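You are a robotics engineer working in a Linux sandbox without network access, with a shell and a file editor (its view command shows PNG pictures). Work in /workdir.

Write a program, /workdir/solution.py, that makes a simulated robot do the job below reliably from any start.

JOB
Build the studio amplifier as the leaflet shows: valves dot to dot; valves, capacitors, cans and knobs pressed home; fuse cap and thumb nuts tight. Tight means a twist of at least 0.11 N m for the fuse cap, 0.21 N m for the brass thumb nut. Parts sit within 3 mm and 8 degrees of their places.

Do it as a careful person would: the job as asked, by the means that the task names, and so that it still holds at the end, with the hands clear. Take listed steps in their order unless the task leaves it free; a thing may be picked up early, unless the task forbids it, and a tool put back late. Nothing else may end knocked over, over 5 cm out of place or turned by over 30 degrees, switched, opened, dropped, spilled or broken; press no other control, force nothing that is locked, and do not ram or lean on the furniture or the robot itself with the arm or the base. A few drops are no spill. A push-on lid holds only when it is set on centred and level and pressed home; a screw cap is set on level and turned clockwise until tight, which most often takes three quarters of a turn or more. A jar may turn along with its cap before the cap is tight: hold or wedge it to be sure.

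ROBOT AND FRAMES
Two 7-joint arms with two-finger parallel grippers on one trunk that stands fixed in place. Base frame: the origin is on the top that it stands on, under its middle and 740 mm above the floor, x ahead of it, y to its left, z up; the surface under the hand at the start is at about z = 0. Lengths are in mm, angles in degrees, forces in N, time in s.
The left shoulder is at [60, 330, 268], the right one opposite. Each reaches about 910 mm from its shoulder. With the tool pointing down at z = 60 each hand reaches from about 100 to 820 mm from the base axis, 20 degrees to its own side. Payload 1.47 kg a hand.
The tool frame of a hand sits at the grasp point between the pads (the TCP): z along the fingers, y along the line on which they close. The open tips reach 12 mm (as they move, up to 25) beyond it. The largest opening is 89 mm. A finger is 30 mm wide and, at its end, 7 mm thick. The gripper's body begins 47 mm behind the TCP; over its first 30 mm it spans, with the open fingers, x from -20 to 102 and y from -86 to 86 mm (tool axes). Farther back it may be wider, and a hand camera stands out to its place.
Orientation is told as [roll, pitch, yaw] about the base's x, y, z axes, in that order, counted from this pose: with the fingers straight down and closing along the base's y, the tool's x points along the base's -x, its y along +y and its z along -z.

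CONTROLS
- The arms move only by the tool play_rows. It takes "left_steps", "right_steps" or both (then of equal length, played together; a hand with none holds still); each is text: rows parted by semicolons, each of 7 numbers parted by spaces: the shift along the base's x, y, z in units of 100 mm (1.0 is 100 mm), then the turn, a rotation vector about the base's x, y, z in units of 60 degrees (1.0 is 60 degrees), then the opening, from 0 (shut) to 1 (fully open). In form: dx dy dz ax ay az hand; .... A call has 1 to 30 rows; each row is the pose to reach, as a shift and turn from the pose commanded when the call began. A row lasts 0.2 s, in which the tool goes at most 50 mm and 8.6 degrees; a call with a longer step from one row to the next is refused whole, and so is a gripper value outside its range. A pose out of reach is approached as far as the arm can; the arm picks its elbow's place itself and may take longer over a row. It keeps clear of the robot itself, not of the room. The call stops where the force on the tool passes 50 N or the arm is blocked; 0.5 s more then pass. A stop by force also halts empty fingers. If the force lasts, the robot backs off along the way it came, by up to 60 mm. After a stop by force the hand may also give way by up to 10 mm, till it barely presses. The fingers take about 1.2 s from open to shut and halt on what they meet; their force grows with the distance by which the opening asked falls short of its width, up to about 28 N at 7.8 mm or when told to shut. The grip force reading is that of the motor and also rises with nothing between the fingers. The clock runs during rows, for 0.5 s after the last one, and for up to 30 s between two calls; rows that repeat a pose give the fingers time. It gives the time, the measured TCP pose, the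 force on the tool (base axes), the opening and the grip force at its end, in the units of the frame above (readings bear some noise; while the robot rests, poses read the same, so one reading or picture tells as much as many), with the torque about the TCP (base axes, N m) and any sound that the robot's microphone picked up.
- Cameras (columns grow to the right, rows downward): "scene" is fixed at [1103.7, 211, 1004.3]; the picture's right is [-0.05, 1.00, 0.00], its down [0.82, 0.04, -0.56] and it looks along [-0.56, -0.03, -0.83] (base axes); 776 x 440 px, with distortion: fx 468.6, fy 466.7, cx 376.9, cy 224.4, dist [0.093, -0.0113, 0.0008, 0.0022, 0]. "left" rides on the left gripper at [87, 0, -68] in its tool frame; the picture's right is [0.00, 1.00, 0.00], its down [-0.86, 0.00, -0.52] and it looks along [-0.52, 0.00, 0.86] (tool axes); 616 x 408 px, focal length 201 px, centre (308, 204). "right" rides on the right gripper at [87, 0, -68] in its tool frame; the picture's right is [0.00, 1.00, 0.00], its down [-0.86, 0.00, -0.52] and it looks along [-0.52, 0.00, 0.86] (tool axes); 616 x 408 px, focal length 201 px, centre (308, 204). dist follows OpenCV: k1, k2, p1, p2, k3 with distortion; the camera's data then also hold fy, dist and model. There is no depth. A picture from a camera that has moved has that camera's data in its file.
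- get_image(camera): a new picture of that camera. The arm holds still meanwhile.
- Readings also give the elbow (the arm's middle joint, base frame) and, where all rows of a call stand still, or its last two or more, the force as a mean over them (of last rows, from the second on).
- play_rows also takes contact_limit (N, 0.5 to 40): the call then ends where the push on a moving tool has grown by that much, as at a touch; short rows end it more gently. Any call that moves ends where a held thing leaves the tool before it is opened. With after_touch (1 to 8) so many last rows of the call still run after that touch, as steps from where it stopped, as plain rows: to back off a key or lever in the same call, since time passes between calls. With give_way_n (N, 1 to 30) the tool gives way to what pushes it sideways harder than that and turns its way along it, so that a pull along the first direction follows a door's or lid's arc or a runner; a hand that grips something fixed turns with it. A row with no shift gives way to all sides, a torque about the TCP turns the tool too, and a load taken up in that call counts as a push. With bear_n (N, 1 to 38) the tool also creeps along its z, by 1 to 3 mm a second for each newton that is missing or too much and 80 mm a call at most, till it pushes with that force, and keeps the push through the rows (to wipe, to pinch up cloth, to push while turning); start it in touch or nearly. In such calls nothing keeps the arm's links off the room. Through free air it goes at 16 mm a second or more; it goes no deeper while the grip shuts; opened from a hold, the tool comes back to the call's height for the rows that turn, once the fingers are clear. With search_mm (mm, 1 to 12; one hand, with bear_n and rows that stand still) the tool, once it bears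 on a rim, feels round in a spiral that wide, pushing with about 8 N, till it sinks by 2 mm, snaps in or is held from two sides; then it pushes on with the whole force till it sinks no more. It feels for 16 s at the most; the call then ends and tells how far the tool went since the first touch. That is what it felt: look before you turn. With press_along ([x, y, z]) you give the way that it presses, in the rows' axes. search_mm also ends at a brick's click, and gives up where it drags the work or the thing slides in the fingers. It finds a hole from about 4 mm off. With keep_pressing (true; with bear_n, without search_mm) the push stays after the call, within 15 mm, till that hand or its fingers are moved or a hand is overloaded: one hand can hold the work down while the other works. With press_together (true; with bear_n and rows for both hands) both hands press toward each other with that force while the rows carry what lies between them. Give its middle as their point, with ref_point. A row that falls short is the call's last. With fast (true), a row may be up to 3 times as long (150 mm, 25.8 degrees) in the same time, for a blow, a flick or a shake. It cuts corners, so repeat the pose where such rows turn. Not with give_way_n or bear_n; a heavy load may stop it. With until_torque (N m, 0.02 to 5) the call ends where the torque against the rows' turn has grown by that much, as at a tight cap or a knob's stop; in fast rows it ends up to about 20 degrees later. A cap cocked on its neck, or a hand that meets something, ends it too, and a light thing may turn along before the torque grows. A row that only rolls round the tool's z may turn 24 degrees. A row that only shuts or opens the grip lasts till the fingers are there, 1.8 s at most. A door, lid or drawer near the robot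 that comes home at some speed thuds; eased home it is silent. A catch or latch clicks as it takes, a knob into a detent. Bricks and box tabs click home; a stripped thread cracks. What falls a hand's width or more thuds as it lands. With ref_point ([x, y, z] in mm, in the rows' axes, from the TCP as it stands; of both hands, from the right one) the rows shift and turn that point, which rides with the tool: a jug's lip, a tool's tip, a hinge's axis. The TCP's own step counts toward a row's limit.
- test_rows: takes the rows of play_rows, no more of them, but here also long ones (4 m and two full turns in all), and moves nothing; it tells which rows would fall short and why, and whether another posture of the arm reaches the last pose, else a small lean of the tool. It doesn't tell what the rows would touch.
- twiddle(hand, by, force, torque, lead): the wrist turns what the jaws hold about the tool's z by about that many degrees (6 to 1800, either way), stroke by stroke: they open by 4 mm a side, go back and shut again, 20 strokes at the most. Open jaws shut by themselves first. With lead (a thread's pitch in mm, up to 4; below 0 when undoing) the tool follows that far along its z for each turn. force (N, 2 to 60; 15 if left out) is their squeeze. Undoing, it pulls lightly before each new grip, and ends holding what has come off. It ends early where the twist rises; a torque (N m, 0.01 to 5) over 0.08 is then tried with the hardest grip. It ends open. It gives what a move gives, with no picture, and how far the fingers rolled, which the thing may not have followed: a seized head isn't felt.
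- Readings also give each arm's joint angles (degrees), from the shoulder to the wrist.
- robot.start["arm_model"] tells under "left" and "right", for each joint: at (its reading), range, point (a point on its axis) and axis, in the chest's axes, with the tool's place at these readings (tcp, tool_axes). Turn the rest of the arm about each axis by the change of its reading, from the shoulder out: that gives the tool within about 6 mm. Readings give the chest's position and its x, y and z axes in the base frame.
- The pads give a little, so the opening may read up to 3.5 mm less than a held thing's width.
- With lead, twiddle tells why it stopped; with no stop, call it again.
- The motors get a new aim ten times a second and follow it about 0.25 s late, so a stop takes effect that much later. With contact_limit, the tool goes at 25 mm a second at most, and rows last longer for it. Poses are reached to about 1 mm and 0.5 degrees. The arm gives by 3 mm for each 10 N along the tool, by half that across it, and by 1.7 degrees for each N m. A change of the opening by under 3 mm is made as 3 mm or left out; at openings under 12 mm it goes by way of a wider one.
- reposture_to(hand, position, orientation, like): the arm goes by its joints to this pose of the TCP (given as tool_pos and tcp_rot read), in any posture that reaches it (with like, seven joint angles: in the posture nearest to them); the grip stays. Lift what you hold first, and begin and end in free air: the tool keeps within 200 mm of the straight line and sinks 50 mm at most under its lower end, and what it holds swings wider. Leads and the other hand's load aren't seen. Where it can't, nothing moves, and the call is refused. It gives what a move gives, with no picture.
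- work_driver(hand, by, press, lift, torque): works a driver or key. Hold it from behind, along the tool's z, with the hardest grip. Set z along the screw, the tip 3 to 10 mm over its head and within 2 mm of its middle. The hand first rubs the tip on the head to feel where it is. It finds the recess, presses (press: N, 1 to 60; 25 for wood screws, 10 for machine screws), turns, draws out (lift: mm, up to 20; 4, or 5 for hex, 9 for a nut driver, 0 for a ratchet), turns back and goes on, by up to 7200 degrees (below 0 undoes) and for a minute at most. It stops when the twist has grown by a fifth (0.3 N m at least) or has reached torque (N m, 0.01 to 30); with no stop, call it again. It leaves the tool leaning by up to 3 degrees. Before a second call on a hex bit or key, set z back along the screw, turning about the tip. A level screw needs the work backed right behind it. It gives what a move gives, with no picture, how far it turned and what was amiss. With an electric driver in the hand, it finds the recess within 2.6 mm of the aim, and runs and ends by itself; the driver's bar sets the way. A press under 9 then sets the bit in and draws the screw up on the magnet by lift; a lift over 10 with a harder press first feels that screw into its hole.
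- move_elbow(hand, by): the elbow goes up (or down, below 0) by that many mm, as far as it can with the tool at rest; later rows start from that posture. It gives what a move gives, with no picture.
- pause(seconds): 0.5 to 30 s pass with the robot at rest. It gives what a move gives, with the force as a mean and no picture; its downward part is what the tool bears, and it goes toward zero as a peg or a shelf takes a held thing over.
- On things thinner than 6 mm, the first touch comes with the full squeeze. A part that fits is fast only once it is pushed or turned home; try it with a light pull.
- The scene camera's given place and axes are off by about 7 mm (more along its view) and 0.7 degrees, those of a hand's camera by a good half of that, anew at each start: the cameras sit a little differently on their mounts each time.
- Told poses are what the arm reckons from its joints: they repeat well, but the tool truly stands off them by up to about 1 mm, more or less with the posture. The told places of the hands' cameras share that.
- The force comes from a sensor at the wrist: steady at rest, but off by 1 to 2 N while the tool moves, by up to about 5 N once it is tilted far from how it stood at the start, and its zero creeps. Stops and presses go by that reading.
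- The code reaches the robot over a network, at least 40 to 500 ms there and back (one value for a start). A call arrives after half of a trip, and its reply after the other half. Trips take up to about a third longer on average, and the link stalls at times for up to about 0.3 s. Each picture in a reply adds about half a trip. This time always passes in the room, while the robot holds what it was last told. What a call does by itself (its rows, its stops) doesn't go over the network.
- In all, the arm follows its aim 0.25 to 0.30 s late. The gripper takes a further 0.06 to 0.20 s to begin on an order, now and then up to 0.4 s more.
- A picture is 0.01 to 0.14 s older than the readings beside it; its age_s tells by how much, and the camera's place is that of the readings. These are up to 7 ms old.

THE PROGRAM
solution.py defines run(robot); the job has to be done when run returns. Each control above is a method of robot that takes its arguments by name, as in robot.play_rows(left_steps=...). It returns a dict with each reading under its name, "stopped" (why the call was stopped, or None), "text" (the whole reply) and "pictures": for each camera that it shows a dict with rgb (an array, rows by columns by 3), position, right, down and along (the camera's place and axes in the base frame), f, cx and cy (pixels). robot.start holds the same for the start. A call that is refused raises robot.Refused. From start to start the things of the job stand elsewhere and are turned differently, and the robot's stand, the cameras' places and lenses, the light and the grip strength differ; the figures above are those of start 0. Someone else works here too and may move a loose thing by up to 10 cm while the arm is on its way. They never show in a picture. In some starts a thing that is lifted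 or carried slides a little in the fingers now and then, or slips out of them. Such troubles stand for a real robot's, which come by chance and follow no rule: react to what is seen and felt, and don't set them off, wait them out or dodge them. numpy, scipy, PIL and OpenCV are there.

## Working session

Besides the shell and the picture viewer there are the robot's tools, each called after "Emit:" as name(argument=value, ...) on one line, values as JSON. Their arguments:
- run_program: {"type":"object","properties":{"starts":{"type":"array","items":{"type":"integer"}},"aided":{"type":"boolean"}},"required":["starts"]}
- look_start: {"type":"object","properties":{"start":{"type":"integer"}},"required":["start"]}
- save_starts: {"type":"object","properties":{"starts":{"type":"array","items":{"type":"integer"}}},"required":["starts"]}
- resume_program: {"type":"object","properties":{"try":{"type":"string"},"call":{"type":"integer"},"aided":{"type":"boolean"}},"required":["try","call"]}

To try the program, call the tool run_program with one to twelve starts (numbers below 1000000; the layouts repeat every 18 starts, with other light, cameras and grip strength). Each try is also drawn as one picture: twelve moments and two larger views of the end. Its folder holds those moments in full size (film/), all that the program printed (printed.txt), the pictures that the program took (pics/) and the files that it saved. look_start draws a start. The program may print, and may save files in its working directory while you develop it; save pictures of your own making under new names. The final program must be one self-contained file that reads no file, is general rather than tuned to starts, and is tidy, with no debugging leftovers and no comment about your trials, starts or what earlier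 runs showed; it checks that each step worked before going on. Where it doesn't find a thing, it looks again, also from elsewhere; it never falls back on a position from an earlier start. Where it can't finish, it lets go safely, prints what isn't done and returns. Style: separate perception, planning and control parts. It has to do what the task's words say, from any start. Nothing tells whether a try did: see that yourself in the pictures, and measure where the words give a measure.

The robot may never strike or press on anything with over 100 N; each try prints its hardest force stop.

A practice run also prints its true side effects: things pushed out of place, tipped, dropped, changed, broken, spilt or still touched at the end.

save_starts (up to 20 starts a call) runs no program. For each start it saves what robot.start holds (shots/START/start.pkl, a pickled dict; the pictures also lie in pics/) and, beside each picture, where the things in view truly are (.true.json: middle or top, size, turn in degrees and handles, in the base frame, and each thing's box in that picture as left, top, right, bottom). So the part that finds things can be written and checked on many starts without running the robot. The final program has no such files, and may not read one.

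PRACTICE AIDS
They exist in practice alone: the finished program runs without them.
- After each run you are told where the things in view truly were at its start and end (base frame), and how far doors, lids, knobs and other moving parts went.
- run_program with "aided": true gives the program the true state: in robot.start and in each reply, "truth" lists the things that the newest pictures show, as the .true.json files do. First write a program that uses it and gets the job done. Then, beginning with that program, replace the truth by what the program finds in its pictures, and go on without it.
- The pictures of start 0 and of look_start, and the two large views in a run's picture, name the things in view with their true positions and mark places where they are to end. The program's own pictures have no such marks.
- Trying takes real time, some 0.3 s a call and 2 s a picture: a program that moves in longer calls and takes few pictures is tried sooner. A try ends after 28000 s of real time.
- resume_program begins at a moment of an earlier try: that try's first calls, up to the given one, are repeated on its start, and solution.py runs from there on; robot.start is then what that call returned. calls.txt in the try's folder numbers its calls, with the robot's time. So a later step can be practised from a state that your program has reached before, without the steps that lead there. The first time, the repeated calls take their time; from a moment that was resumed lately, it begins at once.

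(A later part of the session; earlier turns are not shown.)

```bash
cd /workdir; cat src/50_* src/55_*
```

```text
# ======================================================================================================================
# Perception: loose parts
# ======================================================================================================================

@dataclass(eq=False)
class Part:
    kind: Kind
    pose: np.ndarray
    score: float = 1.0
    examined: bool = False   # whether it has been looked at closely from all round
    oriented: bool = False   # whether it is known which way round it is
    failed: tuple = ()       # the grasps to which the hands found no way

    @property
    def axis(self):
        return self.pose[:3, 2]

    @property
    def middle(self):
        return place(self.pose, self.kind.height / 2 * Z)

    @property
    def upright(self):
        return angle_between(self.axis, Z) < 6

    @property
    def solids(self):
        return [solid.placed(self.pose) for solid in self.kind.solids]

    def overlaps(self, solids):
        """Whether it would have to lie inside these solids."""
        kind = self.kind
        radius = min(kind.radius, (kind.height - kind.sunk) / 2, 14)
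        core = np.linspace(kind.sunk + radius, kind.height - radius, 6)[:, None] * Z
        return clearance(solids, place(self.pose, core)).min() < radius - 5


class ColourVolume:
    """For every cell of a block of space, how far the views that see it agree on each colour."""
    CELL = 4.0

    def __init__(self, views, solids, centre, half_span):
        self.origin = np.array([centre[0] - half_span, centre[1] - half_span, 1.0])
        self.shape = np.array([2 * half_span // self.CELL, 2 * half_span // self.CELL, 40], int)
        cells = (self.origin + self.CELL * np.indices(self.shape).reshape(3, -1).T).astype(np.float32)
        votes, total = np.zeros((len(cells), len(COLOURS)), np.float32), np.full(len(cells), 0.6, np.float32)
        for view in views:
            pose = view.pose.astype(np.float32)
            local = (cells - pose[:3, 3]) @ pose[:3, :3]
            pixels = local[:, :2] * (view.focal / np.maximum(local[:, 2:], 1)) + view.centre.astype(np.float32)
            seen = np.flatnonzero(view.contains(pixels) & (local[:, 2] > 60))
            seen = seen[view.read(ndimage.minimum_filter(view.depths(solids, 4), 2), pixels[seen] / 4) > local[seen, 2] - 3]
            aslant = ramp(norm(cells[seen, :2] - pose[:2, 3]) / pose[2, 3], -0.1, 0.45)
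            weight = aslant * np.minimum(1.1, 1.4 * view.focal / local[seen, 2]) ** 2
            votes[seen] += view.read(view.colours, pixels[seen]) * weight[:, None]
            total[seen] += weight
        self.agreement = votes / (255 * total[:, None])

    def read(self, points, colour):
        cells = np.clip(np.rint((points - self.origin) / self.CELL).astype(int), 0, self.shape - 1)
        return self.agreement[np.ravel_multi_index(np.moveaxis(cells, -1, 0), self.shape), COLOURS.index(colour)]

    def likeness(self, kind, feet, axes):
        """How well a kind's colours show, for parts at these places."""
        shown = [self.read(feet + axes @ point, colour) for point, colour in kind.cues]
        around = [self.read(feet + axes @ point, kind.cues[0][1]) for point in kind.surround]
        return np.exp(np.log(np.array(shown) + 0.1).mean(axis=0)) - 0.1 - 0.4 * np.mean(around, axis=0)

    def guesses(self, kind, ways, count, ground):
        """The likeliest distinct poses of a kind that rests in one of these ways."""
        point, colour = kind.cues[0]
        plan = self.origin * (1, 1, 0) + self.CELL * np.indices([*self.shape[:2], 1]).reshape(3, -1).T
        level, found = ground(plan), []
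        for axes, height in ways:
            cues = plan + (level + height + (axes @ point)[2])[:, None] * Z
            feet = cues[(level + height >= 0) & (self.read(cues, colour) > 0.15)] - axes @ point
            scores = self.likeness(kind, feet, axes)
            best = np.argsort(-scores)[:3000 // len(ways) + 30]
            found += [Part(kind, pose_of(feet[i], axes), scores[i]) for i in best if scores[i] > 0.12]
        found.sort(key=lambda part: -part.score)
        ends = np.array([[part.pose[:3, 3], place(part.pose, kind.cues[-1][0])] for part in found])
        chosen, free = [], np.ones(len(found), bool)
        while free.any() and len(chosen) < count:
            best = int(np.argmax(free))
            chosen.append(found[best])
            free &= norm(ends - ends[best]).max(axis=1) > min(16, 1.5 * kind.radius)
        return chosen


def resting_ways(kind):
    """The axes and the height of the foot, in groups: a part stands (perhaps in a hole), lies or leans."""
    if kind is GUARD:
        return [[(turn(Z, yaw), 0) for yaw in range(0, 180, 4)]]
    groups = [[(np.eye(3), -sunk) for sunk in {0, kind.sunk}],
              [(turn(Z, yaw) @ turn(Y, 90), kind.radius) for yaw in range(0, 360, 10)]]
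    if kind.height > 75:
        groups.append([(turn(Z, yaw) @ turn(Y, tilt), height)
                       for yaw in range(0, 360, 12) for tilt in (22, 34, 48, 66) for height in (3, 10)])
    return groups


def plausibility(axis):
    """Parts mostly stand or lie, and seldom lean."""
    return 1.0 if axis[2] > 0.9999 else 0.9 if abs(axis[2]) < 0.15 else 0.8


def fit_part(part, views, solids, doubt):
    """The part where its outline fits the views best, scored by how much of that outline shows."""
    kind, pose = part.kind, part.pose
    if part.axis[2] > 0.9999:
        ways = freedom([doubt * X, doubt * Y], [doubt / 2 * Z] if kind is GUARD else [])
    elif abs(part.axis[2]) < 0.15:
        across = np.cross(Z, part.axis)
        ways = freedom([2 * doubt * part.axis, doubt * across, 0.7 * Z], [1.5 * doubt * Z, 1.5 * across],
                       part.middle - pose[:3, 3])
    else:
        ways = freedom(doubt * np.eye(3), 1.5 * doubt * pose[:3, :2].T, part.middle - pose[:3, 3])
    fit = fit_outline(kind.outline, pose, views, solids, ways, (8, 4, 3) if doubt > 2 else (5, 3))
    return Part(kind, fit.pose, fit.support * fit.count / (fit.count + 10))


def fit_held(part, tool, pivot, view, solids):
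    """A part in the fingers where it fits a view best, and whether it has slid between the pads or swung about them."""
    (x, y, z), pivot = tool[:3, :3].T, pivot - part.pose[:3, 3]
    fits = [fit_outline(part.kind.outline, part.pose, [view], solids,
                        freedom([slid * x, 0.4 * y, slid * z], [1.4 * slid * y, 0.4 * x, 0.4 * z], pivot), reaches)
            for slid, reaches in ((1, (5, 3)), (6, (14, 8, 4, 3)))]
    slid = fits[1].support > 1.2 * fits[0].support
    return Part(part.kind, fits[slid].pose, fits[slid].support), slid


def variants(part):
    """Poses that are easily mistaken for that of a lying or leaning part."""
    cue = place(part.pose, part.kind.cues[0][0])
    if abs(part.axis[2]) < 0.15:
        poses = [swung(part.pose, turn(Z, yaw), cue) for yaw in (0, 180)]
        poses = [shifted(pose, shift * part.axis) for pose in poses for shift in (-24, -6, 6, 24)]
    else:
        poses = [swung(part.pose, turn(axis, 10), cue) for axis in spokes(np.arange(0, 360, 60))]
    return [Part(part.kind, pose) for pose in poses]


def find_parts(wanted, views, solids, centre, half_span, ground):
    """The parts that show within a square of the bench, as many of each kind as are wanted at the most."""
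    volume = ColourVolume(views, solids, centre, half_span)

    def judge(guess):
        near = sorted(views, key=lambda view: norm(view.eye - guess.middle) + 1e4 * ~view.sees(guess.middle, solids))
        part = fit_part(guess, near[:5], solids, 3)
        if 0.97 < part.axis[2] < 0.9999:
            return Part(part.kind, part.pose, 0.0)
        likeness = volume.likeness(part.kind, part.pose[:3, 3], part.pose[:3, :3])
        part.score *= np.sqrt(max(likeness, 0)) * plausibility(part.axis) * (not part.overlaps(solids))
        return part

    candidates = []
    for kind in dict.fromkeys(wanted):
        for rank, ways in enumerate(resting_ways(kind)):
            count = (60 if kind is FUSE else 3 * wanted.count(kind) + 3) // (2 if rank else 1)
            parts = sorted(map(judge, volume.guesses(kind, ways, count, ground)), key=lambda part: -part.score)
            if rank and kind.height > 75:
                parts += [judge(guess) for part in parts[:2] if part.score > 0.08 for guess in variants(part)]
            candidates += parts
    found, wanted = [], list(wanted)
    for part in sorted(candidates, key=lambda part: -part.score):
        if part.kind in wanted and part.score > 0.1 and not part.overlaps([s for other in found for s in other.solids]):
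            wanted.remove(part.kind)
            found.append(part)
    return found


# ======================================================================================================================
# Perception: which way round a part is
# ======================================================================================================================

def mark_contrast(part, view, solids):
    """For each turn of the part about its axis, how plainly a view shows its mark there, and what that counts for."""
    mark = part.kind.mark

    def near_mark(eye):
        edges = part.kind.outline(eye)
        return edges.where((edges.points[:, 2] > mark.band[0]) & (edges.points[:, 2] < mark.band[1]))

    pose = fit_outline(near_mark, part.pose, [view], solids, freedom(1.5 * part.pose[:3, :2].T), (4, 3)).pose
    turns = Rotation.from_euler("z", np.arange(360)[:, None], degrees=True).as_matrix().transpose(0, 2, 1)
    light, dark = place(pose, mark.light @ turns), place(pose, mark.dark @ turns)
    sight = view.eye - light.mean(axis=1)
    squareness = np.sum(unit(sight) * (mark.normal @ turns @ pose[:3, :3].T), axis=1)
    weight = ramp(squareness, 0.12, 0.6) * np.minimum(1, 170 / norm(sight)) ** 2 * view.sees(light.mean(axis=1), solids)
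    return view.at(view.tones, light)[..., 0].mean(axis=1) - view.at(view.tones, dark)[..., 0].mean(axis=1), weight


def read_mark(part, views, solids, within=180):
    """By how much the part's frame has to turn about its axis to lie on its mark, or None if no mark shows."""
    contrasts, weights = zip(*(mark_contrast(part, view, solids) for view in views))
    plainness = np.sum(np.multiply(contrasts, weights), axis=0) / (np.sum(weights, axis=0) + 0.15)
    best = int(np.argmax(plainness * (np.abs(wrap(np.arange(360))) <= within)))
    if plainness[best] < part.kind.mark.least_contrast:
        return None
    hump = best + np.arange(-15, 16)
    return wrap(np.average(hump, weights=np.maximum(plainness[hump % 360] - 0.6 * plainness[best], 0)))

# ======================================================================================================================
# Perception: what is known of the bench
# ======================================================================================================================

class Bench:
    """The chassis, the trays and the parts where they were last seen."""

    def __init__(self):
        self.chassis = None
        self.trays = {}          # by their models
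        self.loose = []
        self.fitted = []         # in the chassis' frame

    @property
    def fixtures(self):
        return [self.chassis, *self.trays.values()] if self.chassis else []

    @property
    def assembly(self):
        return [Part(part.kind, self.chassis.pose @ part.pose) for part in self.fitted]

    def solids(self, without=None):
        things = [*self.fixtures, *self.assembly, *(part for part in self.loose if part is not without)]
        return [BENCH, *MAST, *COLUMNS, *(solid for thing in things for solid in thing.solids)]

    def obstacles(self, without=None):
        """The solids, and the room that the hands keep out of: all that is low till both trays have been surveyed,
        and then the strip behind the work where the leaflet leans."""
        if len(self.trays) < len(STOCK):
            return [*self.solids(), Solid.box((-200, -900, 0), (1200, 900, 195))]
        valves, small = self.trays[VALVE_TRAY], self.trays[SMALL_TRAY]
        along = small.pose[:3, 3] - valves.pose[:3, 3]
        frame = pose_of(valves.pose[:3, 3] + along / 2, turn(Z, bearing(along)))
        rear = unplace(frame, small.solids[0].skin(300))[:, 1].max()
        strip = Solid.box((-120, 0, -20), (norm(along) / 2 + 270, 60, 310))
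        return [*self.solids(without), strip.placed(frame @ pose_of((rear + 45) * Y, turn(X, -28)))]

    def ground(self, points):
        """The height of what parts would rest on at these points."""
        level = np.zeros(len(points))
        for fixture in self.fixtures:
            level[fixture.solids[0].distance(points * (1, 1, 0) + Z) < 0] = fixture.top
        return level

    @property
    def missing(self):
        kinds = [kind for kinds in STOCK.values() for kind in kinds]
        for part in [*self.loose, *self.fitted]:
            kinds.remove(part.kind)
        return kinds

    def tray_of(self, kind):
        return next(self.trays[model] for model, kinds in STOCK.items() if kind in kinds)

    def add(self, part):
        """Takes in a part that was found. Till its mark is read, it counts as packed square to its tray;
        a capacitor that stands in its hole is taken to be so."""
        if not part.upright:
            level = unplace(part.pose, part.pose[:3, 3] + np.cross(Z, part.axis))
            part.pose = spun(part.pose, bearing(level) - 90)
        elif part.kind is not GUARD:
            part.pose = pose_of(part.pose[:3, 3], self.tray_of(part.kind).pose[:3, :3])
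            part.oriented = part.kind is CAPACITOR and 0 < part.pose[2, 3] < TRAY_TOP - 5
        self.loose.append(part)
```

```bash
cd /workdir; cat src/60_* src/65_*
```

```text
# ======================================================================================================================
# Planning: reach and paths
# ======================================================================================================================

class Linkage:
    """An arm's joints, worked out for many postures at once."""

    def __init__(self, model, chest):
        self.zero, self.range = np.array(model["at"]), np.array(model["range"])
        self.points, self.axes = np.array(model["point"]) + chest, unit(model["axis"])
        self.tool = pose_of(np.array(model["tcp"]) + chest, Rotation.from_matrix(np.array(model["tool_axes"]).T).as_matrix())
        self.roll = np.sign(self.axes[6] @ self.tool[:3, 2])

    def forward(self, joints):
        """Tool poses, and a point on each joint's axis with its direction."""
        chain, points, axes = np.tile(np.eye(4), (len(joints), 1, 1)), [], []
        for point, axis, angles in zip(self.points, self.axes, (joints - self.zero).T):
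            points.append(chain[:, :3, :3] @ point + chain[:, :3, 3])
            axes.append(chain[:, :3, :3] @ axis)
            link = np.tile(np.eye(4), (len(joints), 1, 1))
            link[:, :3, :3] = Rotation.from_rotvec(np.radians(angles)[:, None] * axis).as_matrix()
            link[:, :3, 3] = point - link[:, :3, :3] @ point
            chain = chain @ link
        return chain @ self.tool, np.stack(points, axis=1), np.stack(axes, axis=1)

    def solve(self, joints, goals, rounds, elbow_up=False):
        """Postures near the given ones that reach the goals, and by how much (mm) they miss."""
        limits = self.range + (4, -4)
        limits[3] = (36, 177)                           # keeps the elbow from folding or stretching all the way
        for done in range(rounds + 1):
            tools, points, axes = self.forward(joints)
            twist = Rotation.from_matrix(goals[:, :3, :3] @ tools[:, :3, :3].transpose(0, 2, 1)).as_rotvec()
            error = np.hstack([(goals[:, :3, 3] - tools[:, :3, 3]) / 300, twist])
            if done == rounds or (not elbow_up and np.abs(error).max() < 1e-3):
                break
            slope = np.concatenate([np.cross(axes, tools[:, None, :3, 3] - points) / 300, axes], axis=2)
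            if elbow_up:
                slope[:, 2] = 0
            gram = slope.transpose(0, 2, 1) @ slope + 2e-3 * np.eye(6)
            step = (slope @ np.linalg.solve(gram, error[..., None]))[..., 0]
            joints = joints + np.degrees(step) / np.maximum(1, np.abs(step).max(axis=1) / 0.5)[:, None]
            if elbow_up:
                joints[:, 6] = wrap(joints[:, 6])
                limits[6] = (-180, 180)
            joints = np.clip(joints, *limits.T)
        return joints, 300 * norm(error)

    def posture_for(self, goals):
        """The posture with the elbow up for each goal, and whether it reaches the goal with room to spare."""
        goals = np.asarray(goals)
        wrist = goals[:, :3, 3] - 200 * goals[:, :3, 2] - self.points[0]
        joints = np.tile([0.0, -10, 0, 80, 0, 80, 0], (len(goals), 1))
        joints[:, 0] = bearing(wrist.T) * np.sign(self.axes[0, 2])
        local = self.forward(joints)[0][:, :3, :3].transpose(0, 2, 1) @ goals[:, :3, :3]
        joints[:, 6] = self.roll * np.degrees(np.arctan2(local[:, 1, 0] - local[:, 0, 1], local[:, 0, 0] + local[:, 1, 1]))
        joints, miss = self.solve(joints, goals, 14, elbow_up=True)
        easy = (np.abs(joints[:, 6]) < 165) & (np.abs(joints[:, 4]) < 150) & (joints[:, 5] > 15)
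        return joints, (miss < 1) & easy & (self.shoulder_gap(goals) > 0)

    def shoulder_gap(self, tools):
        """How far the hand's camera and the wrist stay from the shoulders' uprights, beyond what the robot insists on."""
        own, other = self.points[0, :2], self.points[0, :2] * (1, -1)
        camera, wrist = (tools[:, :2, :3] @ point + tools[:, :2, 3] for point in (CAMERA_IN_TOOL, -200 * Z))
        return np.min([norm(camera - own) - 165, norm(wrist - own) - 165, norm(camera - other) - 175, norm(wrist - other) - 192], axis=0)

    def forearm_clearance(self, joints, solids):
        points = self.forward(joints)[1]
        along = np.linspace(0, 1, 7)[:, None]
        forearm = points[:, None, 3] * (1 - along) + points[:, None, 5] * along
        return clearance([solid for solid in solids if solid not in COLUMNS], forearm, 80).min(axis=1) - 55


@lru_cache(maxsize=None)
def hand_skin(opening):
    """Points on the fingers and on the rest of the hand, in the tool's frame."""
    fingers = finger_solids(opening)
    return (np.concatenate([solid.skin(7) for solid in fingers[:6]]),
            np.concatenate([solid.skin(11 if solid.half[2] < 30 else 18) for solid in fingers[6:] + HAND_SOLIDS]))


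def hand_clearance(tools, opening, solids, load=()):
    """For each tool pose, the room round the hand and round what it holds (solids in the tool's frame)."""
    tools = np.asarray(tools)
    fingers, body = hand_skin(round(opening))
    points = np.concatenate([body, fingers, *(solid.skin(9) for solid in load)])
    room = clearance(solids, points @ tools[:, :3, :3].transpose(0, 2, 1) + tools[:, None, :3, 3], 30)
    room[:, :len(body)] -= 3
    return room.min(axis=1)


def glide(start, goal, stride, swing, long_way=False, round_about=None):
    """Evenly spaced poses from after the start to the goal, turning about the vertical by the short or the long way,
    along a straight line or an arc round a point."""
    yaw = wrap(heading_of(goal) - heading_of(start))
    if long_way:
        yaw -= np.copysign(360, yaw)
    rest = rotation_vector(start[:3, :3].T @ turn(Z, -yaw) @ goal[:3, :3])
    centre = np.zeros(3) if round_about is None else round_about
    near, far = start[:3, 3] - centre, goal[:3, 3] - centre
    arc = 0 if round_about is None else bearing(far) - bearing(near)
    far = turn(Z, -arc) @ far
    length = np.hypot(norm(far - near), np.radians(arc) * max(norm(near[:2]), norm(far[:2])))
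    count = max(1, int(np.ceil(max(length / stride, np.hypot(yaw, norm(rest)) / swing))))
    return [pose_of(centre + turn(Z, share * arc) @ (near + share * (far - near)),
                    turn(Z, share * yaw) @ start[:3, :3] @ Rotation.from_rotvec(share * rest, degrees=True).as_matrix())
            for share in np.arange(1, count + 1) / count]


def lifted(linkage, tool, height):
    """The pose raised to a height, and drawn toward the shoulder or pushed from it if it is out of reach there."""
    top = shifted(tool, max(0, height - tool[2, 3]) * Z)
    inward = unit((linkage.points[0] - top[:3, 3]) * (1, 1, 0))
    options = [shifted(top, distance * inward) for distance in (0, 20, -30, 45, -60, 80, -100, 120)]
    return options[int(np.argmax(linkage.posture_for(options)[1]))]


def plan_path(linkage, joints, start, goal, opening, solids, load, lowest=0.0):
    """Legs of poses from start to goal that keep clear of the solids and that the arm can follow, or None."""
    def routes():
        if lowest <= min(start[2, 3], goal[2, 3]):
            yield [goal]
        for height in max(start[2, 3], goal[2, 3], lowest) + np.array([0, 50, 110, 190]):
            yield [lifted(linkage, start, height), lifted(linkage, goal, height), goal]

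    needed = min(14, hand_clearance([start, goal], opening, solids, load).min() - 1.5)
    for corners in routes():
        for long_way in (False, True):
            legs = [glide(here, there, 22, 9, long_way and abs(wrap(heading_of(there) - heading_of(here))) > 1,
                          linkage.points[0])
                    for here, there in zip([start] + corners, corners) if not np.allclose(here, there)]
            poses = [pose for leg in legs for pose in leg]
            if not poses:
                return []
            postures = follow(linkage, joints, poses)
            gaps = linkage.shoulder_gap(np.array([start, *poses]))
            if postures is not None and gaps.min() > min(-8, gaps[0] - 2):
                if (linkage.forearm_clearance(postures, solids).min() > 0
                        and hand_clearance(poses, opening, solids, load).min() >= needed):
                    return legs
                break
    return None


def follow(linkage, joints, poses):
    """The postures that the arm takes along these poses, or None if it falls short."""
    postures = [np.array([joints], float)]
    for pose in poses:
        posture, miss = linkage.solve(postures[-1], pose[None], 4)
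        if miss[0] > 8:
            return None
        postures.append(posture)
    return np.concatenate(postures[1:])


def camera_on(target, distance, heading, elevation, lean=None):
    """The tool pose whose camera looks at the target along this heading, down by this elevation."""
    sight = turn(Z, heading) @ turn(Y, elevation) @ X
    axes = tool_axes(heading, 90 - elevation - CAMERA_TILT if lean is None else lean)
    return pose_of(target - distance * sight - axes @ CAMERA_IN_TOOL, axes)


def first_free(linkage, tools, opening, solids, room=15, load=()):
    """The first of these tool poses that the arm can take with this much room, or None."""
    if len(tools):
        joints, reachable = linkage.posture_for(tools)
        for tool in np.array(tools)[reachable & (linkage.forearm_clearance(joints, solids) > 12)]:
            if hand_clearance([tool], opening, solids, load)[0] >= room:
                return tool
    return None


def fanned(angle, step, count):
    """An angle, followed by its neighbours on either side."""
    return angle + step * np.array(sorted(range(-count, count + 1), key=abs))


def overviews(centre, heading, distance):
    """Poses from which a hand's camera sees the surroundings of a point, the best first."""
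    return [camera_on(centre, distance, angle, elevation, lean)
            for elevation, lean in ((66, 0), (75, 0), (70, -10), (66, 14), (84, -10)) for angle in fanned(heading, 15, 2)]


def close_ups(point, heading, solids):
    """Poses from which a hand's camera sees a point from nearby and aslant, the best first."""
    options = [(abs(angle - heading) / 15 + abs(elevation - 47) / 8 + (distance - 165) / 25 + aside / 25,
                camera_on(point, distance, angle, elevation, 90 - elevation - aside))
               for angle, elevation, distance, aside in product(fanned(heading, 18, 4), (37, 47, 57, 68), (165, 205, 250), (8, 30))]
    tools = np.array([tool for _, tool in sorted(options, key=lambda option: option[0])])
    eyes = tools[:, :3, :3] @ CAMERA_IN_TOOL + tools[:, :3, 3]
    return tools[free_range(solids, point, eyes) > norm(eyes - point)]

# ======================================================================================================================
# Planning: grasps and places
# ======================================================================================================================

SPINS = np.arange(0, 360, 10)
ANY_WAY, EITHER_WAY, ONE_WAY = tuple(SPINS), (0, 180), (0,)
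STANDOFF = 85.0


@dataclass
class Handling:
    """How a kind of part is held and put in. Clear, strands, seat and home are heights of its foot over the bench."""
    hold: float              # the height on the part at which the pads take it
    inset: float             # how far the fingertips reach past that point
    lean: int                # how far the tool may lean while it puts the part in
    turns: tuple             # the ways round in which it fits
    clear: float             # nothing of its socket is higher than this
    strands: float           # where it stops if it misses the socket
    seat: float              # how far the hand takes it down
    home: float              # where it ends
    snaps: bool = False      # whether it has to be pressed home
    torque: float = 0.0      # the twist (N m) to which it is screwed down
    thread: int = 0          # about how far it turns on its way from seat to home


HANDLING = {KNOB: Handling(12, 8, 30, ONE_WAY, 66, 66, 53, 53, snaps=True),
            FUSE: Handling(32, 7, 30, ANY_WAY, 77, 77, 57, 52),
            CAP: Handling(17, 9, 30, ANY_WAY, 90, 77, 73, 68, torque=0.2, thread=1080),
            CAPACITOR: Handling(68, 16, 0, EITHER_WAY, 50, 50, 37, 37, snaps=True),
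            DRIVER: Handling(57, 16, 0, ONE_WAY, 59, 50, 36, 36, snaps=True),
            CAN: Handling(56, 16, 20, EITHER_WAY, 116, 59, 50, 50, snaps=True),
            OUTPUT: Handling(79, 19, 0, ONE_WAY, 50, 50, 36, 36, snaps=True),
            RECTIFIER: Handling(75, 17, 0, ONE_WAY, 50, 50, 36, 36, snaps=True),
            GUARD: Handling(13, 7.5, 20, EITHER_WAY, 170, 164, 153, 150),
            NUT: Handling(11, 6, 20, ANY_WAY, 183, 183, 177.5, 171, torque=0.32, thread=2100)}


@dataclass
class Place:
    """Where a part is to be put, in the frame of a fixture, with heights of its foot as in Handling."""
    fixture: Fixture
    at: tuple
    turns: tuple
    clear: float
    strands: float
    seat: float
    axes: np.ndarray = field(default_factory=lambda: np.eye(3))

    def pose(self, height, angle=0):
        return self.fixture.pose @ pose_of((*self.at, height), turn(Z, angle) @ self.axes)

    def beside(self, shift):
        return replace(self, at=self.at + (shift @ self.fixture.pose[:3, :3])[:2])

    def takes(self, height):
        """Whether a part whose foot is at this height has found its way in."""
        return self.seat == self.strands or height < max(self.seat + 2.5, (self.seat + self.strands) / 2)


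def socket_for(kind, at, bench):
    handling = HANDLING[kind]
    return Place(bench.chassis, at, handling.turns, handling.clear, handling.strands, handling.seat)


@dataclass
class Grasp:
    side: str
    grip: np.ndarray         # the tool's pose in the part's frame
    opening: float
    place: Place
    cost: float


def grip_on(kind, spin, pitch=0, retreat=0.0, lower=0.0):
    if kind is KNOB:
        spin = (spin // 45 + 0.5) * 45                               # the pads lie on two of its eight flats
    handling, axes = HANDLING[kind], tool_axes(spin, pitch)
    return pose_of((handling.hold - lower) * Z - (fingertip(kind.width) - handling.inset + retreat) * axes[:, 2], axes)


def backed(tools, distance):
    """Tool poses moved as nearly upward as they can go without the pads touching what lies between them."""
    tools = np.array(tools)
    closing = tools[..., :3, 1]
    tools[..., :3, 3] += distance * unit(Z - closing[..., 2:] * closing)
    return tools


def tightness(linkage, tools, width, slack, solids):
    """How tight it is to come down to each tool pose and move the fingers there; infinite where it can't be done."""
    joints, fine = linkage.posture_for(np.concatenate([tools, backed(tools, STANDOFF)]))
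    fine = fine.reshape(2, -1).all(axis=0) & (linkage.forearm_clearance(joints[:len(tools)], solids) > 5)
    room = np.full(len(tools), 10.0)
    for opening, rise in [(width, 0), *product([width + slack], (0, 9, 35, 65))]:
        if fine.any():
            found = hand_clearance(backed(tools[fine], rise), opening, solids)
            room[fine] = np.minimum(room[fine], found if rise else 10)
            fine[fine] = found >= (2.5 if rise else 1.2)
    return np.where(fine, (10 - room) ** 2 / 6, np.inf)


def turning(starts, ends):
    """A small cost for each turn of the hand from one pose to another."""
    return abs(wrap(bearing(ends[..., :3, 1].T) - bearing(starts[..., :3, 1].T))).T / 120


def picking_costs(part, linkage, solids, pitch, lower, slack):
    """Grips from all sides of a part, as deep as the ground allows, and how hard it is to take it by each."""
    kind, slant = part.kind, np.radians(pitch)
    cost = np.zeros(len(SPINS))
    if kind is GUARD:
        cost[SPINS % 180 != 0] = np.inf
    elif kind.marked_on("side") and part.upright:
        cost = 6 * ramp(abs(wrap(SPINS - 90)), 20, 70) ** 2          # keeps the dot in the camera's sight
    picks = part.pose @ np.array([grip_on(kind, spin, pitch) for spin in SPINS])
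    roll = abs(picks[:, 2, 1])
    cost += np.where((picks[:, 2, 2] < -0.3) & (roll < 0.52), 30 * roll, np.inf)
    usable = np.isfinite(cost)
    for retreat in np.arange(0, HANDLING[kind].inset + 7.5 * abs(np.sin(slant)) - 3.5 * abs(np.cos(slant)), 2.0):
        grips = np.array([grip_on(kind, spin, pitch, retreat, lower) for spin in SPINS])
        total = cost + retreat / 8
        if usable.any():
            total[usable] += tightness(linkage, part.pose @ grips[usable], kind.width, slack, solids)
        if np.isfinite(total).any() or not usable.any():
            break
    return grips, total


def plan_grasp(part, places, pitches, linkages, solids, lowerings=(0,)):
    """The easiest grasp by which the part can be taken and put in one of the places, or None.
    The linkages are given by side, the preferred arm first."""
    ideal, best = 0 if part.axis[2] > 0.5 else 50, None
    choices = [(8 * rank + abs(abs(pitch) - ideal) / 3 + lower / 6 + (14 - slack) / 2, side, pitch, lower, slack)
               for (rank, side), pitch, lower, slack in product(enumerate(linkages), pitches, lowerings, (14, 7))]
    for prior, side, pitch, lower, slack in sorted(choices):
        if not places or best and prior >= best.cost:
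            break
        grips, cost = picking_costs(part, linkages[side], solids, pitch, lower, slack)
        for failed in part.failed:
            cost[[side == failed.side and pose_gap(grip, failed.grip) < 45 for grip in grips]] = np.inf
        for spot in places:
            if prior + cost.min() + 1 >= (best.cost if best else np.inf):
                break
            seats = spot.pose(spot.seat) @ grips
            ends = (np.arange(len(SPINS))[:, None] + np.array(spot.turns) // 10) % len(SPINS)
            seat_cost, needed = np.full(len(SPINS), np.inf), np.unique(ends[np.isfinite(cost)])
            seat_cost[needed] = tightness(linkages[side], seats[needed], part.kind.width, 9, solids)
            total = prior + cost + (seat_cost[ends] + turning((part.pose @ grips)[:, None], seats[ends])).min(axis=1)
            if total.min() < (best.cost if best else np.inf):
                best = Grasp(side, grips[total.argmin()], part.kind.width + slack, spot, total.min())
    return best


def room_beside(kind, pose, solids):
    """How much room there would be beside a part that rests at this pose."""
    points = np.concatenate([solid.placed(pose).skin(14) for solid in kind.solids])
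    above = [solid for solid in solids if solid.skin(400)[:, 2].max() > points[:, 2].min() + 3]
    return clearance(above, points, 80).min()


def standing_places(part, bench, shoulder):
    """Free places on its tray where a part can be stood upright: holes for a capacitor's two pins, else flat spots."""
    kind, tray, solids = part.kind, bench.tray_of(part.kind), bench.solids(without=part)
    flats = [at for at in product([0] if kind is GUARD else range(-72, 73, 36), range(-108, 109, 36))
             if all(norm(np.subtract(at, hole)) > 24 for hole in tray.holes)]
    spots, seat = (tray.holes, TRAY_TOP - kind.sunk) if kind is CAPACITOR else (flats, TRAY_TOP)
    places = [Place(tray, at, EITHER_WAY if kind is GUARD else ANY_WAY, TRAY_TOP, TRAY_TOP, seat) for at in spots]

    def awkwardness(spot):
        crowding = max(0, 60 - room_beside(kind, spot.pose(TRAY_TOP), solids))
        return np.inf if crowding > 46 else 4 * crowding + abs(norm(spot.pose(0)[:2, 3] - shoulder[:2]) - 450)

    costs = [awkwardness(spot) for spot in places]
    return [places[i] for i in np.argsort(costs)[:7] if np.isfinite(costs[i])]


def lying_places(part, bench, linkage):
    """Clear places on or between the fixtures where a part can be laid down so that it is easy to stand up."""
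    kind, tray, solids = part.kind, bench.trays[VALVE_TRAY], bench.obstacles(without=part)
    corners = np.concatenate([fixture.solids[0].skin(400) for fixture in bench.fixtures])
    hull = cv2.convexHull(unplace(tray.pose, corners)[:, :2].astype(np.float32))
    places = []
    for x, y, yaw in product(range(-90, 800, 20), range(-200, 200, 20), range(0, 360, 45)):
        ends = np.array([x, y, 0]) + np.outer(np.linspace(0.2, 0.8, 3) * kind.height, spokes(yaw))
        if min(cv2.pointPolygonTest(hull, tuple(end[:2]), True) for end in ends) > 5:
            levels = bench.ground(place(tray.pose, ends))
            if levels.min() == levels.max() < PLATE:
                places.append(Place(tray, (x, y), ONE_WAY, *[levels[0] + kind.radius] * 3, turn(Z, yaw) @ turn(Y, 90)))
    places.sort(key=lambda spot: norm(spot.pose(0)[:3, 3] - part.middle))
    grip, chosen = grip_on(kind, 0, 50, HANDLING[kind].inset + 16 - kind.radius), []
    for spot in places[:2000]:
        pose = spot.pose(spot.seat)
        if len(chosen) < 40 and all(pose_gap(pose, other.pose(other.seat)) > 35 for other in chosen):
            if room_beside(kind, pose, solids) > 18 and tightness(linkage, (pose @ grip)[None], kind.width, 14, solids)[0] < 8:
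                chosen.append(spot)
    return chosen


def plan_move(part, socket, bench, linkages):
    """The grasp that takes a part to its socket, or else to a place from which that is easier; None if there is none."""
    solids, side, lean = bench.obstacles(without=part), next(iter(linkages)), HANDLING[part.kind].lean
    return (part.upright and plan_grasp(part, [socket], range(-lean, lean + 1, 10), linkages, solids)
            or plan_grasp(part, standing_places(part, bench, SHOULDERS[side]), range(-70, 71, 10), linkages, solids)
            or plan_grasp(part, lying_places(part, bench, linkages[side]), range(-135, 136, 15), linkages, solids,
                          np.arange(0, max(1, HANDLING[part.kind].hold - 28), 13)))


def plan_turn(linkage, tool, load, spot, solids):
    """Which way round to put a held part in a place, or None if no way leaves room for the hand."""
    seats = np.array([spot.pose(spot.seat + 2, angle) @ inverse(load.pose) for angle in spot.turns])
    cost = tightness(linkage, seats, load.kind.width, 7, solids) + turning(tool, seats)
    return spot.turns[int(cost.argmin())] if np.isfinite(cost.min()) else None


def turning_room(linkage, joints, tool, centre, way, opening, solids):
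    """How far a hand can turn about the vertical through a point: anticlockwise for way 1, clockwise for -1."""
    angles = way * np.arange(10, 301, 10)
    tools = np.array([swung(tool, turn(Z, angle), centre) for angle in angles])
    rolled = -linkage.roll * way * joints[6] + abs(angles)
    free = linkage.posture_for(tools)[1] & (rolled < 155) & (hand_clearance(backed(tools, 4), opening, solids) > 4)
    return 10 * int(np.argmin(np.append(free, False)))


def nearest_side(point):
    return min(SHOULDERS, key=lambda side: norm(SHOULDERS[side] - point))


def rest_pose(side):
    outward = np.sign(SHOULDERS[side][1])
    return pose_of((470, outward * 620, 420), tool_axes(-outward * 30))


def showing_poses(side, roll):
    """Poses high over the bench in which a hand points what it holds toward the other arm's side."""
    toward = -90 * np.sign(SHOULDERS[side][1])
    return [spun(pose_of((x, -toward * 0.7, 450), tool_axes(toward * share, 55)), roll)
            for x, share in product((470, 540, 400), (1, 0.8))]


def facing_poses(part):
    """Poses from which a hand's camera sees the foot and the upper side of a part that the other hand shows."""
    return [camera_on(place(part.pose, 8 * Z), distance, angle, elevation, 90 - elevation - 12)
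            for distance, elevation, angle in product((135, 160), (0, 10), fanned(bearing(part.axis), 12, 1))]
```

```bash
cd /workdir; cat src/70_* src/75_*
```

```text
# ======================================================================================================================
# Control: the hands
# ======================================================================================================================

TRAVEL_HEIGHT, RESTING_HEIGHT = 230.0, 400.0
SIDE_GIVE = 0.2              # mm by which a hand is steered for each newton that pushes it sideways
SPLAY = 0.19                 # mm by which a hand moves away from its shoulder for each newton that it bears


class Setback(Exception):
    """A step did not go as planned; looking again and retrying may mend it."""


class Impasse(Setback):
    """A step did not go as planned, and retrying would only do harm."""


class Hand:
    """One arm with its gripper and camera. Rows are reckoned from the pose that was last measured."""

    def __init__(self, robot, side):
        self.robot, self.side = robot, side
        self.linkage = Linkage(robot.start["arm_model"][side], np.array(robot.start["chest position"]))
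        self.mount = Mount()
        self.reading = robot.start
        self.order = min(1.0, self.opening / FULL_OPENING)
        self.load = None         # the part in the fingers, in the tool's frame
        self.taken = None        # the load as it was taken, or as it came to rest after it slid
        self.snapped = False     # whether the load has been heard to snap home
        self.idle_twist = 0.0    # what the wrist reads while the load hangs free

    def value(self, name):
        return np.array(self.reading[f"{self.side}_{name}"], float)

    @property
    def pose(self):
        axes = Rotation.from_euler("xyz", self.value("tcp_rot"), degrees=True).as_matrix() @ FINGERS_DOWN
        return pose_of(self.value("tool_pos"), axes)

    @property
    def joints(self):
        return self.value("joint angles")

    @property
    def opening(self):
        return float(self.value("width"))

    @property
    def twist(self):
        """The torque on the tool about the vertical."""
        return self.value("wrist_torque")[2] - self.idle_twist

    @property
    def held(self):
        return replace(self.load, pose=self.pose @ self.load.pose)

    @property
    def foot_height(self):
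        return self.held.pose[2, 3]

    @property
    def cargo(self):
        return self.load.solids if self.load else []

    @property
    def solids(self):
        """The room that the arm takes up."""
        points = self.linkage.forward(self.joints[None])[1][0]
        links = [Solid.rod(points[1], points[3], 60), Solid.rod(points[3], points[5], 55)]
        return links + [solid.placed(self.pose) for solid in HAND_SOLIDS + finger_solids(self.opening) + self.cargo]

    @property
    def resting(self):
        return self.off(rest_pose(self.side)) < 20

    def holds(self, kind):
        return 0.6 * kind.width < self.opening < kind.width + 3.5

    def off(self, goal):
        return pose_gap(self.pose, goal)

    def call(self, control, **arguments):
        try:
            reply = getattr(self.robot, control)(**arguments)
        except self.robot.Refused as refusal:
            raise Setback(f"the robot refused a move: {refusal}") from None
        self.reading = {**self.reading, **reply}
        return reply

    def play(self, poses, opening=None, **options):
        """Plays the poses as rows, in as many calls as it takes; returns the last reply."""
        if opening is not None:
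            self.order = float(np.clip(opening / FULL_OPENING, 0, 1))
        origin, poses = self.pose, list(poses)
        while True:
            rows = []
            for pose in poses[:30]:
                twist = rotation_vector(pose[:3, :3] @ origin[:3, :3].T)
                if norm(twist) > 152:
                    break
                rows.append([*(pose[:3, 3] - origin[:3, 3]) / 100, *twist / 60, self.order])
            text = ";".join(" ".join(f"{number:.5f}" for number in row) for row in rows)
            reply = self.call("play_rows", **{f"{self.side}_steps": text}, **options)
            self.snapped |= "heard: snap" in reply["text"]
            if self.load and "left the tool" in reply["text"]:
                self.grip(0)
            if self.load and not self.holds(self.load.kind):
                raise Setback(f"the {self.load.kind.name} slipped out of the fingers")
            origin, poses = poses[len(rows) - 1], poses[len(rows):]
            if reply["stopped"] or not poses:
                return reply

    def line(self, goal, stride=30):
        if self.play(glide(self.pose, goal, stride, 8))["stopped"]:
            raise Setback("the hand was stopped on its way")

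    def settle(self, goal, within=0.3):
        for _ in range(2):
            if self.off(goal) > within:
                self.line(goal)

    def touch(self, goal, force, stride=3):
        """Moves toward a pose till something pushes back with this force; tells whether something did."""
        return bool(self.play(glide(self.pose, goal, stride, 8), contact_limit=force)["stopped"])

    def tare(self):
        self.idle_twist = self.value("wrist_torque")[2]

    def search(self, force, reach):
        """Bears down and feels round for a way in; tells whether there was one."""
        return bool(self.play([self.pose] * 3, bear_n=force, press_along=[0, 0, -1], search_mm=reach)["stopped"])

    def nestle(self, force):
        """Bears down, giving way to whatever guides the load."""
        self.play([self.pose] * 8, bear_n=force, press_along=[0, 0, -1], give_way_n=2)

    def push(self, force, axes):
        """Bears straight down with this force, steering so that the arm's own give puts no side load on the work."""
        felt, outward = self.value("contact_force"), unit((self.pose[:3, 3] - SHOULDERS[self.side]) * (1, 1, 0))
        aside = SIDE_GIVE * felt * (1, 1, 0) - SPLAY * (force - felt[2]) * outward
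        self.play([pose_of(self.pose[:3, 3] + aside, axes)] * 4, bear_n=force, press_along=[0, 0, -1])

    def roll(self, centre, angle, step=20, **options):
        """Turns about the vertical through a point; tells whether something stopped it."""
        tool = self.pose
        if angle_between(tool[:3, 2], -Z) > 1.5 or norm((tool[:3, 3] - centre)[:2]) > 4:
            step = min(step, 8)
        angles = np.linspace(0, angle, int(np.ceil(abs(angle) / step)) + 1)[1:]
        return len(angles) > 0 and bool(self.play([swung(tool, turn(Z, a), centre) for a in angles], **options)["stopped"])

    def withdraw(self, distance=STANDOFF):
        self.line(backed(self.pose, distance), 20)

    def grip(self, opening):
        self.play([self.pose], opening)

    def take(self, load):
        """Shuts the fingers on a part, given in the tool's frame; tells whether they have it."""
        self.grip(0)
        if self.holds(load.kind):
            self.load, self.taken, self.snapped = load, load.pose, False
        return self.load is not None

    def reorient(self, angle):
        """Takes note that the load is turned by this much about its axis from what was thought."""
        self.load.pose, self.taken, self.load.oriented = spun(self.load.pose, angle), spun(self.taken, angle), True

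    def release(self, slack=9):
        self.load = None
        self.grip(self.opening + slack)

    def sweep(self, legs, opening=None):
        """Runs quickly through the legs of a planned path, resting at its corners."""
        rows = [pose for leg in legs for pose in [*leg[1:-1:2], leg[-1], leg[-1]]]
        if rows and self.play(rows, opening, fast=True)["stopped"]:
            raise Setback("the hand was stopped on its way")

    def reposture(self, goal):
        """Goes to a pose in free air in the posture with the elbow up; tells whether the arm found a way."""
        orientation = Rotation.from_matrix(goal[:3, :3] @ FINGERS_DOWN).as_euler("xyz", degrees=True)
        try:
            self.call("reposture_to", hand=self.side, position=goal[:3, 3].tolist(), orientation=orientation.tolist(),
                      like=self.linkage.posture_for([goal])[0][0].tolist())
        except Setback:
            return False
        return True

    def path_to(self, goal, solids, opening=None, lowest=0.0):
        width = max(self.opening, opening or 0)
        return plan_path(self.linkage, self.joints, self.pose, goal, width, solids, self.cargo, lowest)

    def unwind(self, goal, solids):
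        """Goes up, and by its joints to a pose high over a goal."""
        top, high = (lifted(self.linkage, pose, RESTING_HEIGHT) for pose in (self.pose, goal))
        legs = self.path_to(top, solids)
        if legs is None:
            self.touch(top, 8, stride=5)
        else:
            self.sweep(legs)
        if self.pose[2, 3] > RESTING_HEIGHT - 80 and not self.reposture(high) and self.reposture(rest_pose(self.side)):
            self.reposture(high)

    def travel(self, goal, solids, opening, lowest):
        """Goes round or over the solids to a pose in free air, changing the arm's posture on the way if need be."""
        for again in (False, True):
            legs = self.path_to(goal, solids, opening, lowest)
            if again or legs is None or abs(self.joints[2]) > 35:
                self.unwind(goal, solids)
                legs = self.path_to(goal, solids, opening, lowest)
            if legs is None:
                raise Setback("there is no clear way for the hand")
            self.sweep(legs, opening)
            if self.off(goal) < 8 and (again or abs(self.joints[2]) < 65):
                return
        raise Setback("the arm falls short")

    def view(self, picture=None):
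        picture = picture or self.call("get_image", camera=self.side)["pictures"][self.side]
        blind = [solid.placed(self.pose) for solid in finger_solids(self.opening) + HAND_SOLIDS[:2]]
        return View(picture, self.mount, blind)


class Arms:
    """The two hands, kept clear of the things on the bench and of each other."""

    def __init__(self, robot, bench):
        self.hands, self.bench = {side: Hand(robot, side) for side in SHOULDERS}, bench

    def other(self, hand):
        return next(other for other in self.hands.values() if other is not hand)

    def obstacles(self, hand):
        return self.bench.obstacles() + self.other(hand).solids

    def use(self, side):
        """A hand, once the other one is out of its way."""
        self.park(self.other(self.hands[side]))
        return self.hands[side]

    def park(self, hand):
        if not hand.resting:
            hand.travel(rest_pose(hand.side), self.obstacles(hand), None, RESTING_HEIGHT)

    def go(self, hand, goal, opening=None):
        """Takes a hand to a pose: straight there if that is nearly above or below it, else high over the bench."""
        hop = pose_gap(shifted(hand.pose, (goal[2, 3] - hand.pose[2, 3]) * Z), goal) < 25
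        hand.travel(goal, self.obstacles(hand), opening, RESTING_HEIGHT if hand.resting else 0 if hop else TRAVEL_HEIGHT)

    def look(self, hand, tools, floor=0.0):
        """A view from the first of these poses that the hand can get to above this floor, or None."""
        solids = [*self.obstacles(hand), Solid.box((-200, -900, -50), (1200, 900, floor))]
        opening = hand.opening if hand.load else FULL_OPENING
        tool = first_free(hand.linkage, tools, opening, solids, load=hand.cargo)
        if tool is None:
            return None
        try:
            self.go(hand, tool, None if hand.load else opening)
        except Setback:
            if hand.load:
                raise
            return None
        view = hand.view()
        view.blind += hand.held.solids if hand.load else []
        return view


# ======================================================================================================================
# Control: looking
# ======================================================================================================================

TALLEST_LOOSE = 140.0


class Scout:
    """Takes the hands' cameras to where there is something to see, and keeps the bench up to date."""

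    def __init__(self, arms, bench):
        self.arms, self.bench = arms, bench

    def look_round(self, hand, centre, distance, spread=0 * X):
        """Views of a place from all round."""
        away = bearing(centre - SHOULDERS[hand.side])
        shots = [(40, 0, 0), (110, 1, 40), (180, 0, -20), (250, -1, 40), (320, 0, 0)]
        views = [self.arms.look(hand, overviews(centre + aside * spread, away + heading, distance + further), TALLEST_LOOSE)
                 for heading, aside, further in shots]
        return [view for view in views if view]

    def survey(self, pictures):
        """Finds the chassis, the trays and the parts, and learns how the hands' cameras sit."""
        bench, scene = self.bench, View(pictures["scene"], Mount())
        guess = spot_chassis([scene, *(hand.view(pictures[side]) for side, hand in self.arms.hands.items())])
        sides = ["right", "left"]
        for side in sides * 2:
            hand = self.arms.use(side)
            views = self.locate_chassis(hand, guess, calibrate=True)
            guess = bench.chassis.pose
            hand.mount.white, scene.mount.white = white_of(bench.chassis, views), white_of(bench.chassis, [scene])
            for model, poses in spot_trays([*views, scene], bench.solids()).items():
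                if model not in bench.trays and nearest_side(poses[0][:3, 3]) == side:
                    self.survey_tray(hand, model, poses, views)
            if len(bench.trays) == len(STOCK) and side == sides[-1]:
                return
        raise Setback("the trays are not to be seen")

    def locate_chassis(self, hand, guess, calibrate=False):
        """Finds the chassis near a guess, or else anywhere ahead; returns the views that show it."""
        for ahead in ((450, 0), (450, 250), (450, -250), (650, 0)):
            pose = pose_of((*ahead, 0)) if guess is None else guess
            views = self.look_round(hand, place(pose, PLATE * Z), 300, 50 * pose[:3, 0])
            if guess is not None and len(views) > 2:
                error = hand.mount.error
                fit = fit_fixture(CHASSIS.at(guess), views, [], 10, calibrate)
                if fit.support > 0.45:
                    self.bench.chassis = self.bench.chassis or CHASSIS.at(fit.pose)
                    self.bench.chassis.pose = fit.pose
                    return views
                hand.mount.error = error
            guess = spot_chassis(views)
        raise Setback("the chassis is not to be seen")

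    def survey_tray(self, hand, model, guesses, views):
        bench = self.bench
        views = views + self.look_round(hand, place(guesses[0], TRAY_TOP * Z), 330)
        bench.trays[model] = fit_tray(model, guesses, views, bench.solids())

        def beside_chassis(points):
            level = bench.ground(points)
            return np.where(level < PLATE, level, -100)

        for part in find_parts(STOCK[model], views, bench.solids(), bench.trays[model].pose[:3, 3], 300, beside_chassis):
            bench.add(part)

    def take_stock(self, near=()):
        """Makes sure of the doubtful parts, and looks for the missing ones: at the given places, then further out."""
        bench = self.bench
        for part in [part for part in bench.loose if not part.examined and (part.score < 0.22 or not part.upright)]:
            self.examine(part)
        middles = [bench.tray_of(kind).pose[:3, 3] for kind in bench.missing[:1]] + [bench.chassis.pose[:3, 3]]
        for centre in [*near, *middles, *(middle + 220 * out for middle in middles for out in spokes([0, 90, 180, 270]))]:
            if not bench.missing:
                return
            centre = centre * (1, 1, 0)
            views = self.look_round(self.arms.use(nearest_side(centre)), centre + TRAY_TOP * Z, 300)
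            for part in find_parts(3 * bench.missing, views, bench.solids(), centre, 220, bench.ground) if views else []:
                if part.kind in bench.missing:
                    bench.add(part)
                    self.examine(part)

    def examine(self, part):
        """Looks at a loose part closely from three sides, and strikes it off if it is not there."""
        kind, solids = part.kind, self.bench.solids(without=part)
        point = place(part.pose, (30 if kind.marked_on("side") and part.upright else kind.height / 2) * Z)
        views = []
        for side in sorted(SHOULDERS, key=lambda side: side != nearest_side(self.bench.tray_of(kind).pose[:3, 3])):
            if len(views) < 2 and 200 < norm((SHOULDERS[side] - point)[:2]) < 950:
                hand, away = self.arms.use(side), bearing(point - SHOULDERS[side])
                shots = (self.arms.look(hand, close_ups(point, away + heading, solids), TALLEST_LOOSE) for heading in (-115, 0, 115))
                views += [view for view in shots if view]
        seen = fit_part(part, views, solids, 3) if views else part
        if seen.score < kind.shows:
            self.bench.loose.remove(part)
            return False
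        part.pose, part.score, part.examined = seen.pose, seen.score, True
        if views and part.upright and kind.marked_on("side", "top"):
            angle = read_mark(part, views, solids)
            part.pose, part.oriented = spun(part.pose, angle or 0), angle is not None
        return True

    def confirm(self, part, view):
        """Brings a loose part up to date from a view; False if the view does not show it there."""
        kind, solids = part.kind, self.bench.solids(without=part)
        seen = fit_part(part, [view], solids, 2.5 if part.upright else 1)
        if seen.score < kind.shows * (0.6 if part.examined else 1):
            return False
        if part.upright and kind.marked_on("side", "top"):
            angle = read_mark(seen, [view], solids, 40 if kind.keyed and part.oriented else 180)
            if angle is not None and (abs(angle) > 14 or not part.oriented):
                seen.pose, part.oriented = spun(seen.pose, angle), True
        part.pose = seen.pose
        return True

    def check_load(self, hand, view):
        """Brings the held part up to date from a view of its own hand."""
        load, solids = hand.load, self.bench.solids()
        pads = place(hand.pose, (fingertip(hand.opening) - 8) * Z)
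        seen, slid = fit_held(Part(load.kind, hand.pose @ hand.taken), hand.pose, pads, view, solids)
        if seen.score < 0.6 * load.kind.shows:
            return False
        load.pose = inverse(hand.pose) @ seen.pose
        if slid:
            hand.taken = load.pose
        if load.kind.marked_on("side", "top"):
            angle = read_mark(seen, [view], solids, 25 if load.oriented else 180)
            if angle is not None and (abs(angle) > 7 or not load.oriented):
                hand.reorient(angle)
            elif angle is not None and load.kind.keyed:
                load.pose = spun(load.pose, angle / 2)
        return True

    def read_pointer(self, hand, knob):
        """By how much a knob between a hand's open fingers is turned from the pose given for it."""
        view, solids = hand.view(), self.bench.solids()
        return read_mark(fit_part(knob, [view], solids, 2), [view], solids, 60) or 0

    def line_up(self, hand, fixture, doubt, sidestep=0):
        """Sees the held part and the fixture below it, stepping aside to look past a large part.
        False if the fixture does not show where it was."""
        tool, views = hand.pose, [hand.view()]
        self.check_load(hand, views[0])
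        views[0].blind += hand.held.solids
        if sidestep:
            views += filter(None, [self.arms.look(hand, [shifted(tool, way * sidestep * tool[:3, 1])]) for way in (1, -1)])
            self.arms.go(hand, tool)
        fit = fit_fixture(fixture, views, self.bench.solids(), doubt)
        found = fit.support > 0.35 and fit.count > 60
        if found:
            fixture.pose = fit.pose
        return found

    def read_key(self, hand):
        """Shows the held part to the other hand's camera, side after side, till it is known which way round it is."""
        arms, other = self.arms, self.arms.other(hand)
        for roll in (0, 100, -100):
            tool = first_free(hand.linkage, showing_poses(hand.side, roll), hand.opening, arms.obstacles(hand), load=hand.cargo)
            if tool is not None:
                arms.go(hand, tool)
                view = arms.look(other, facing_poses(hand.held))
                arms.park(other)
                angle = read_mark(hand.held, [view], []) if view else None
                if angle is not None:
                    return hand.reorient(angle)
```

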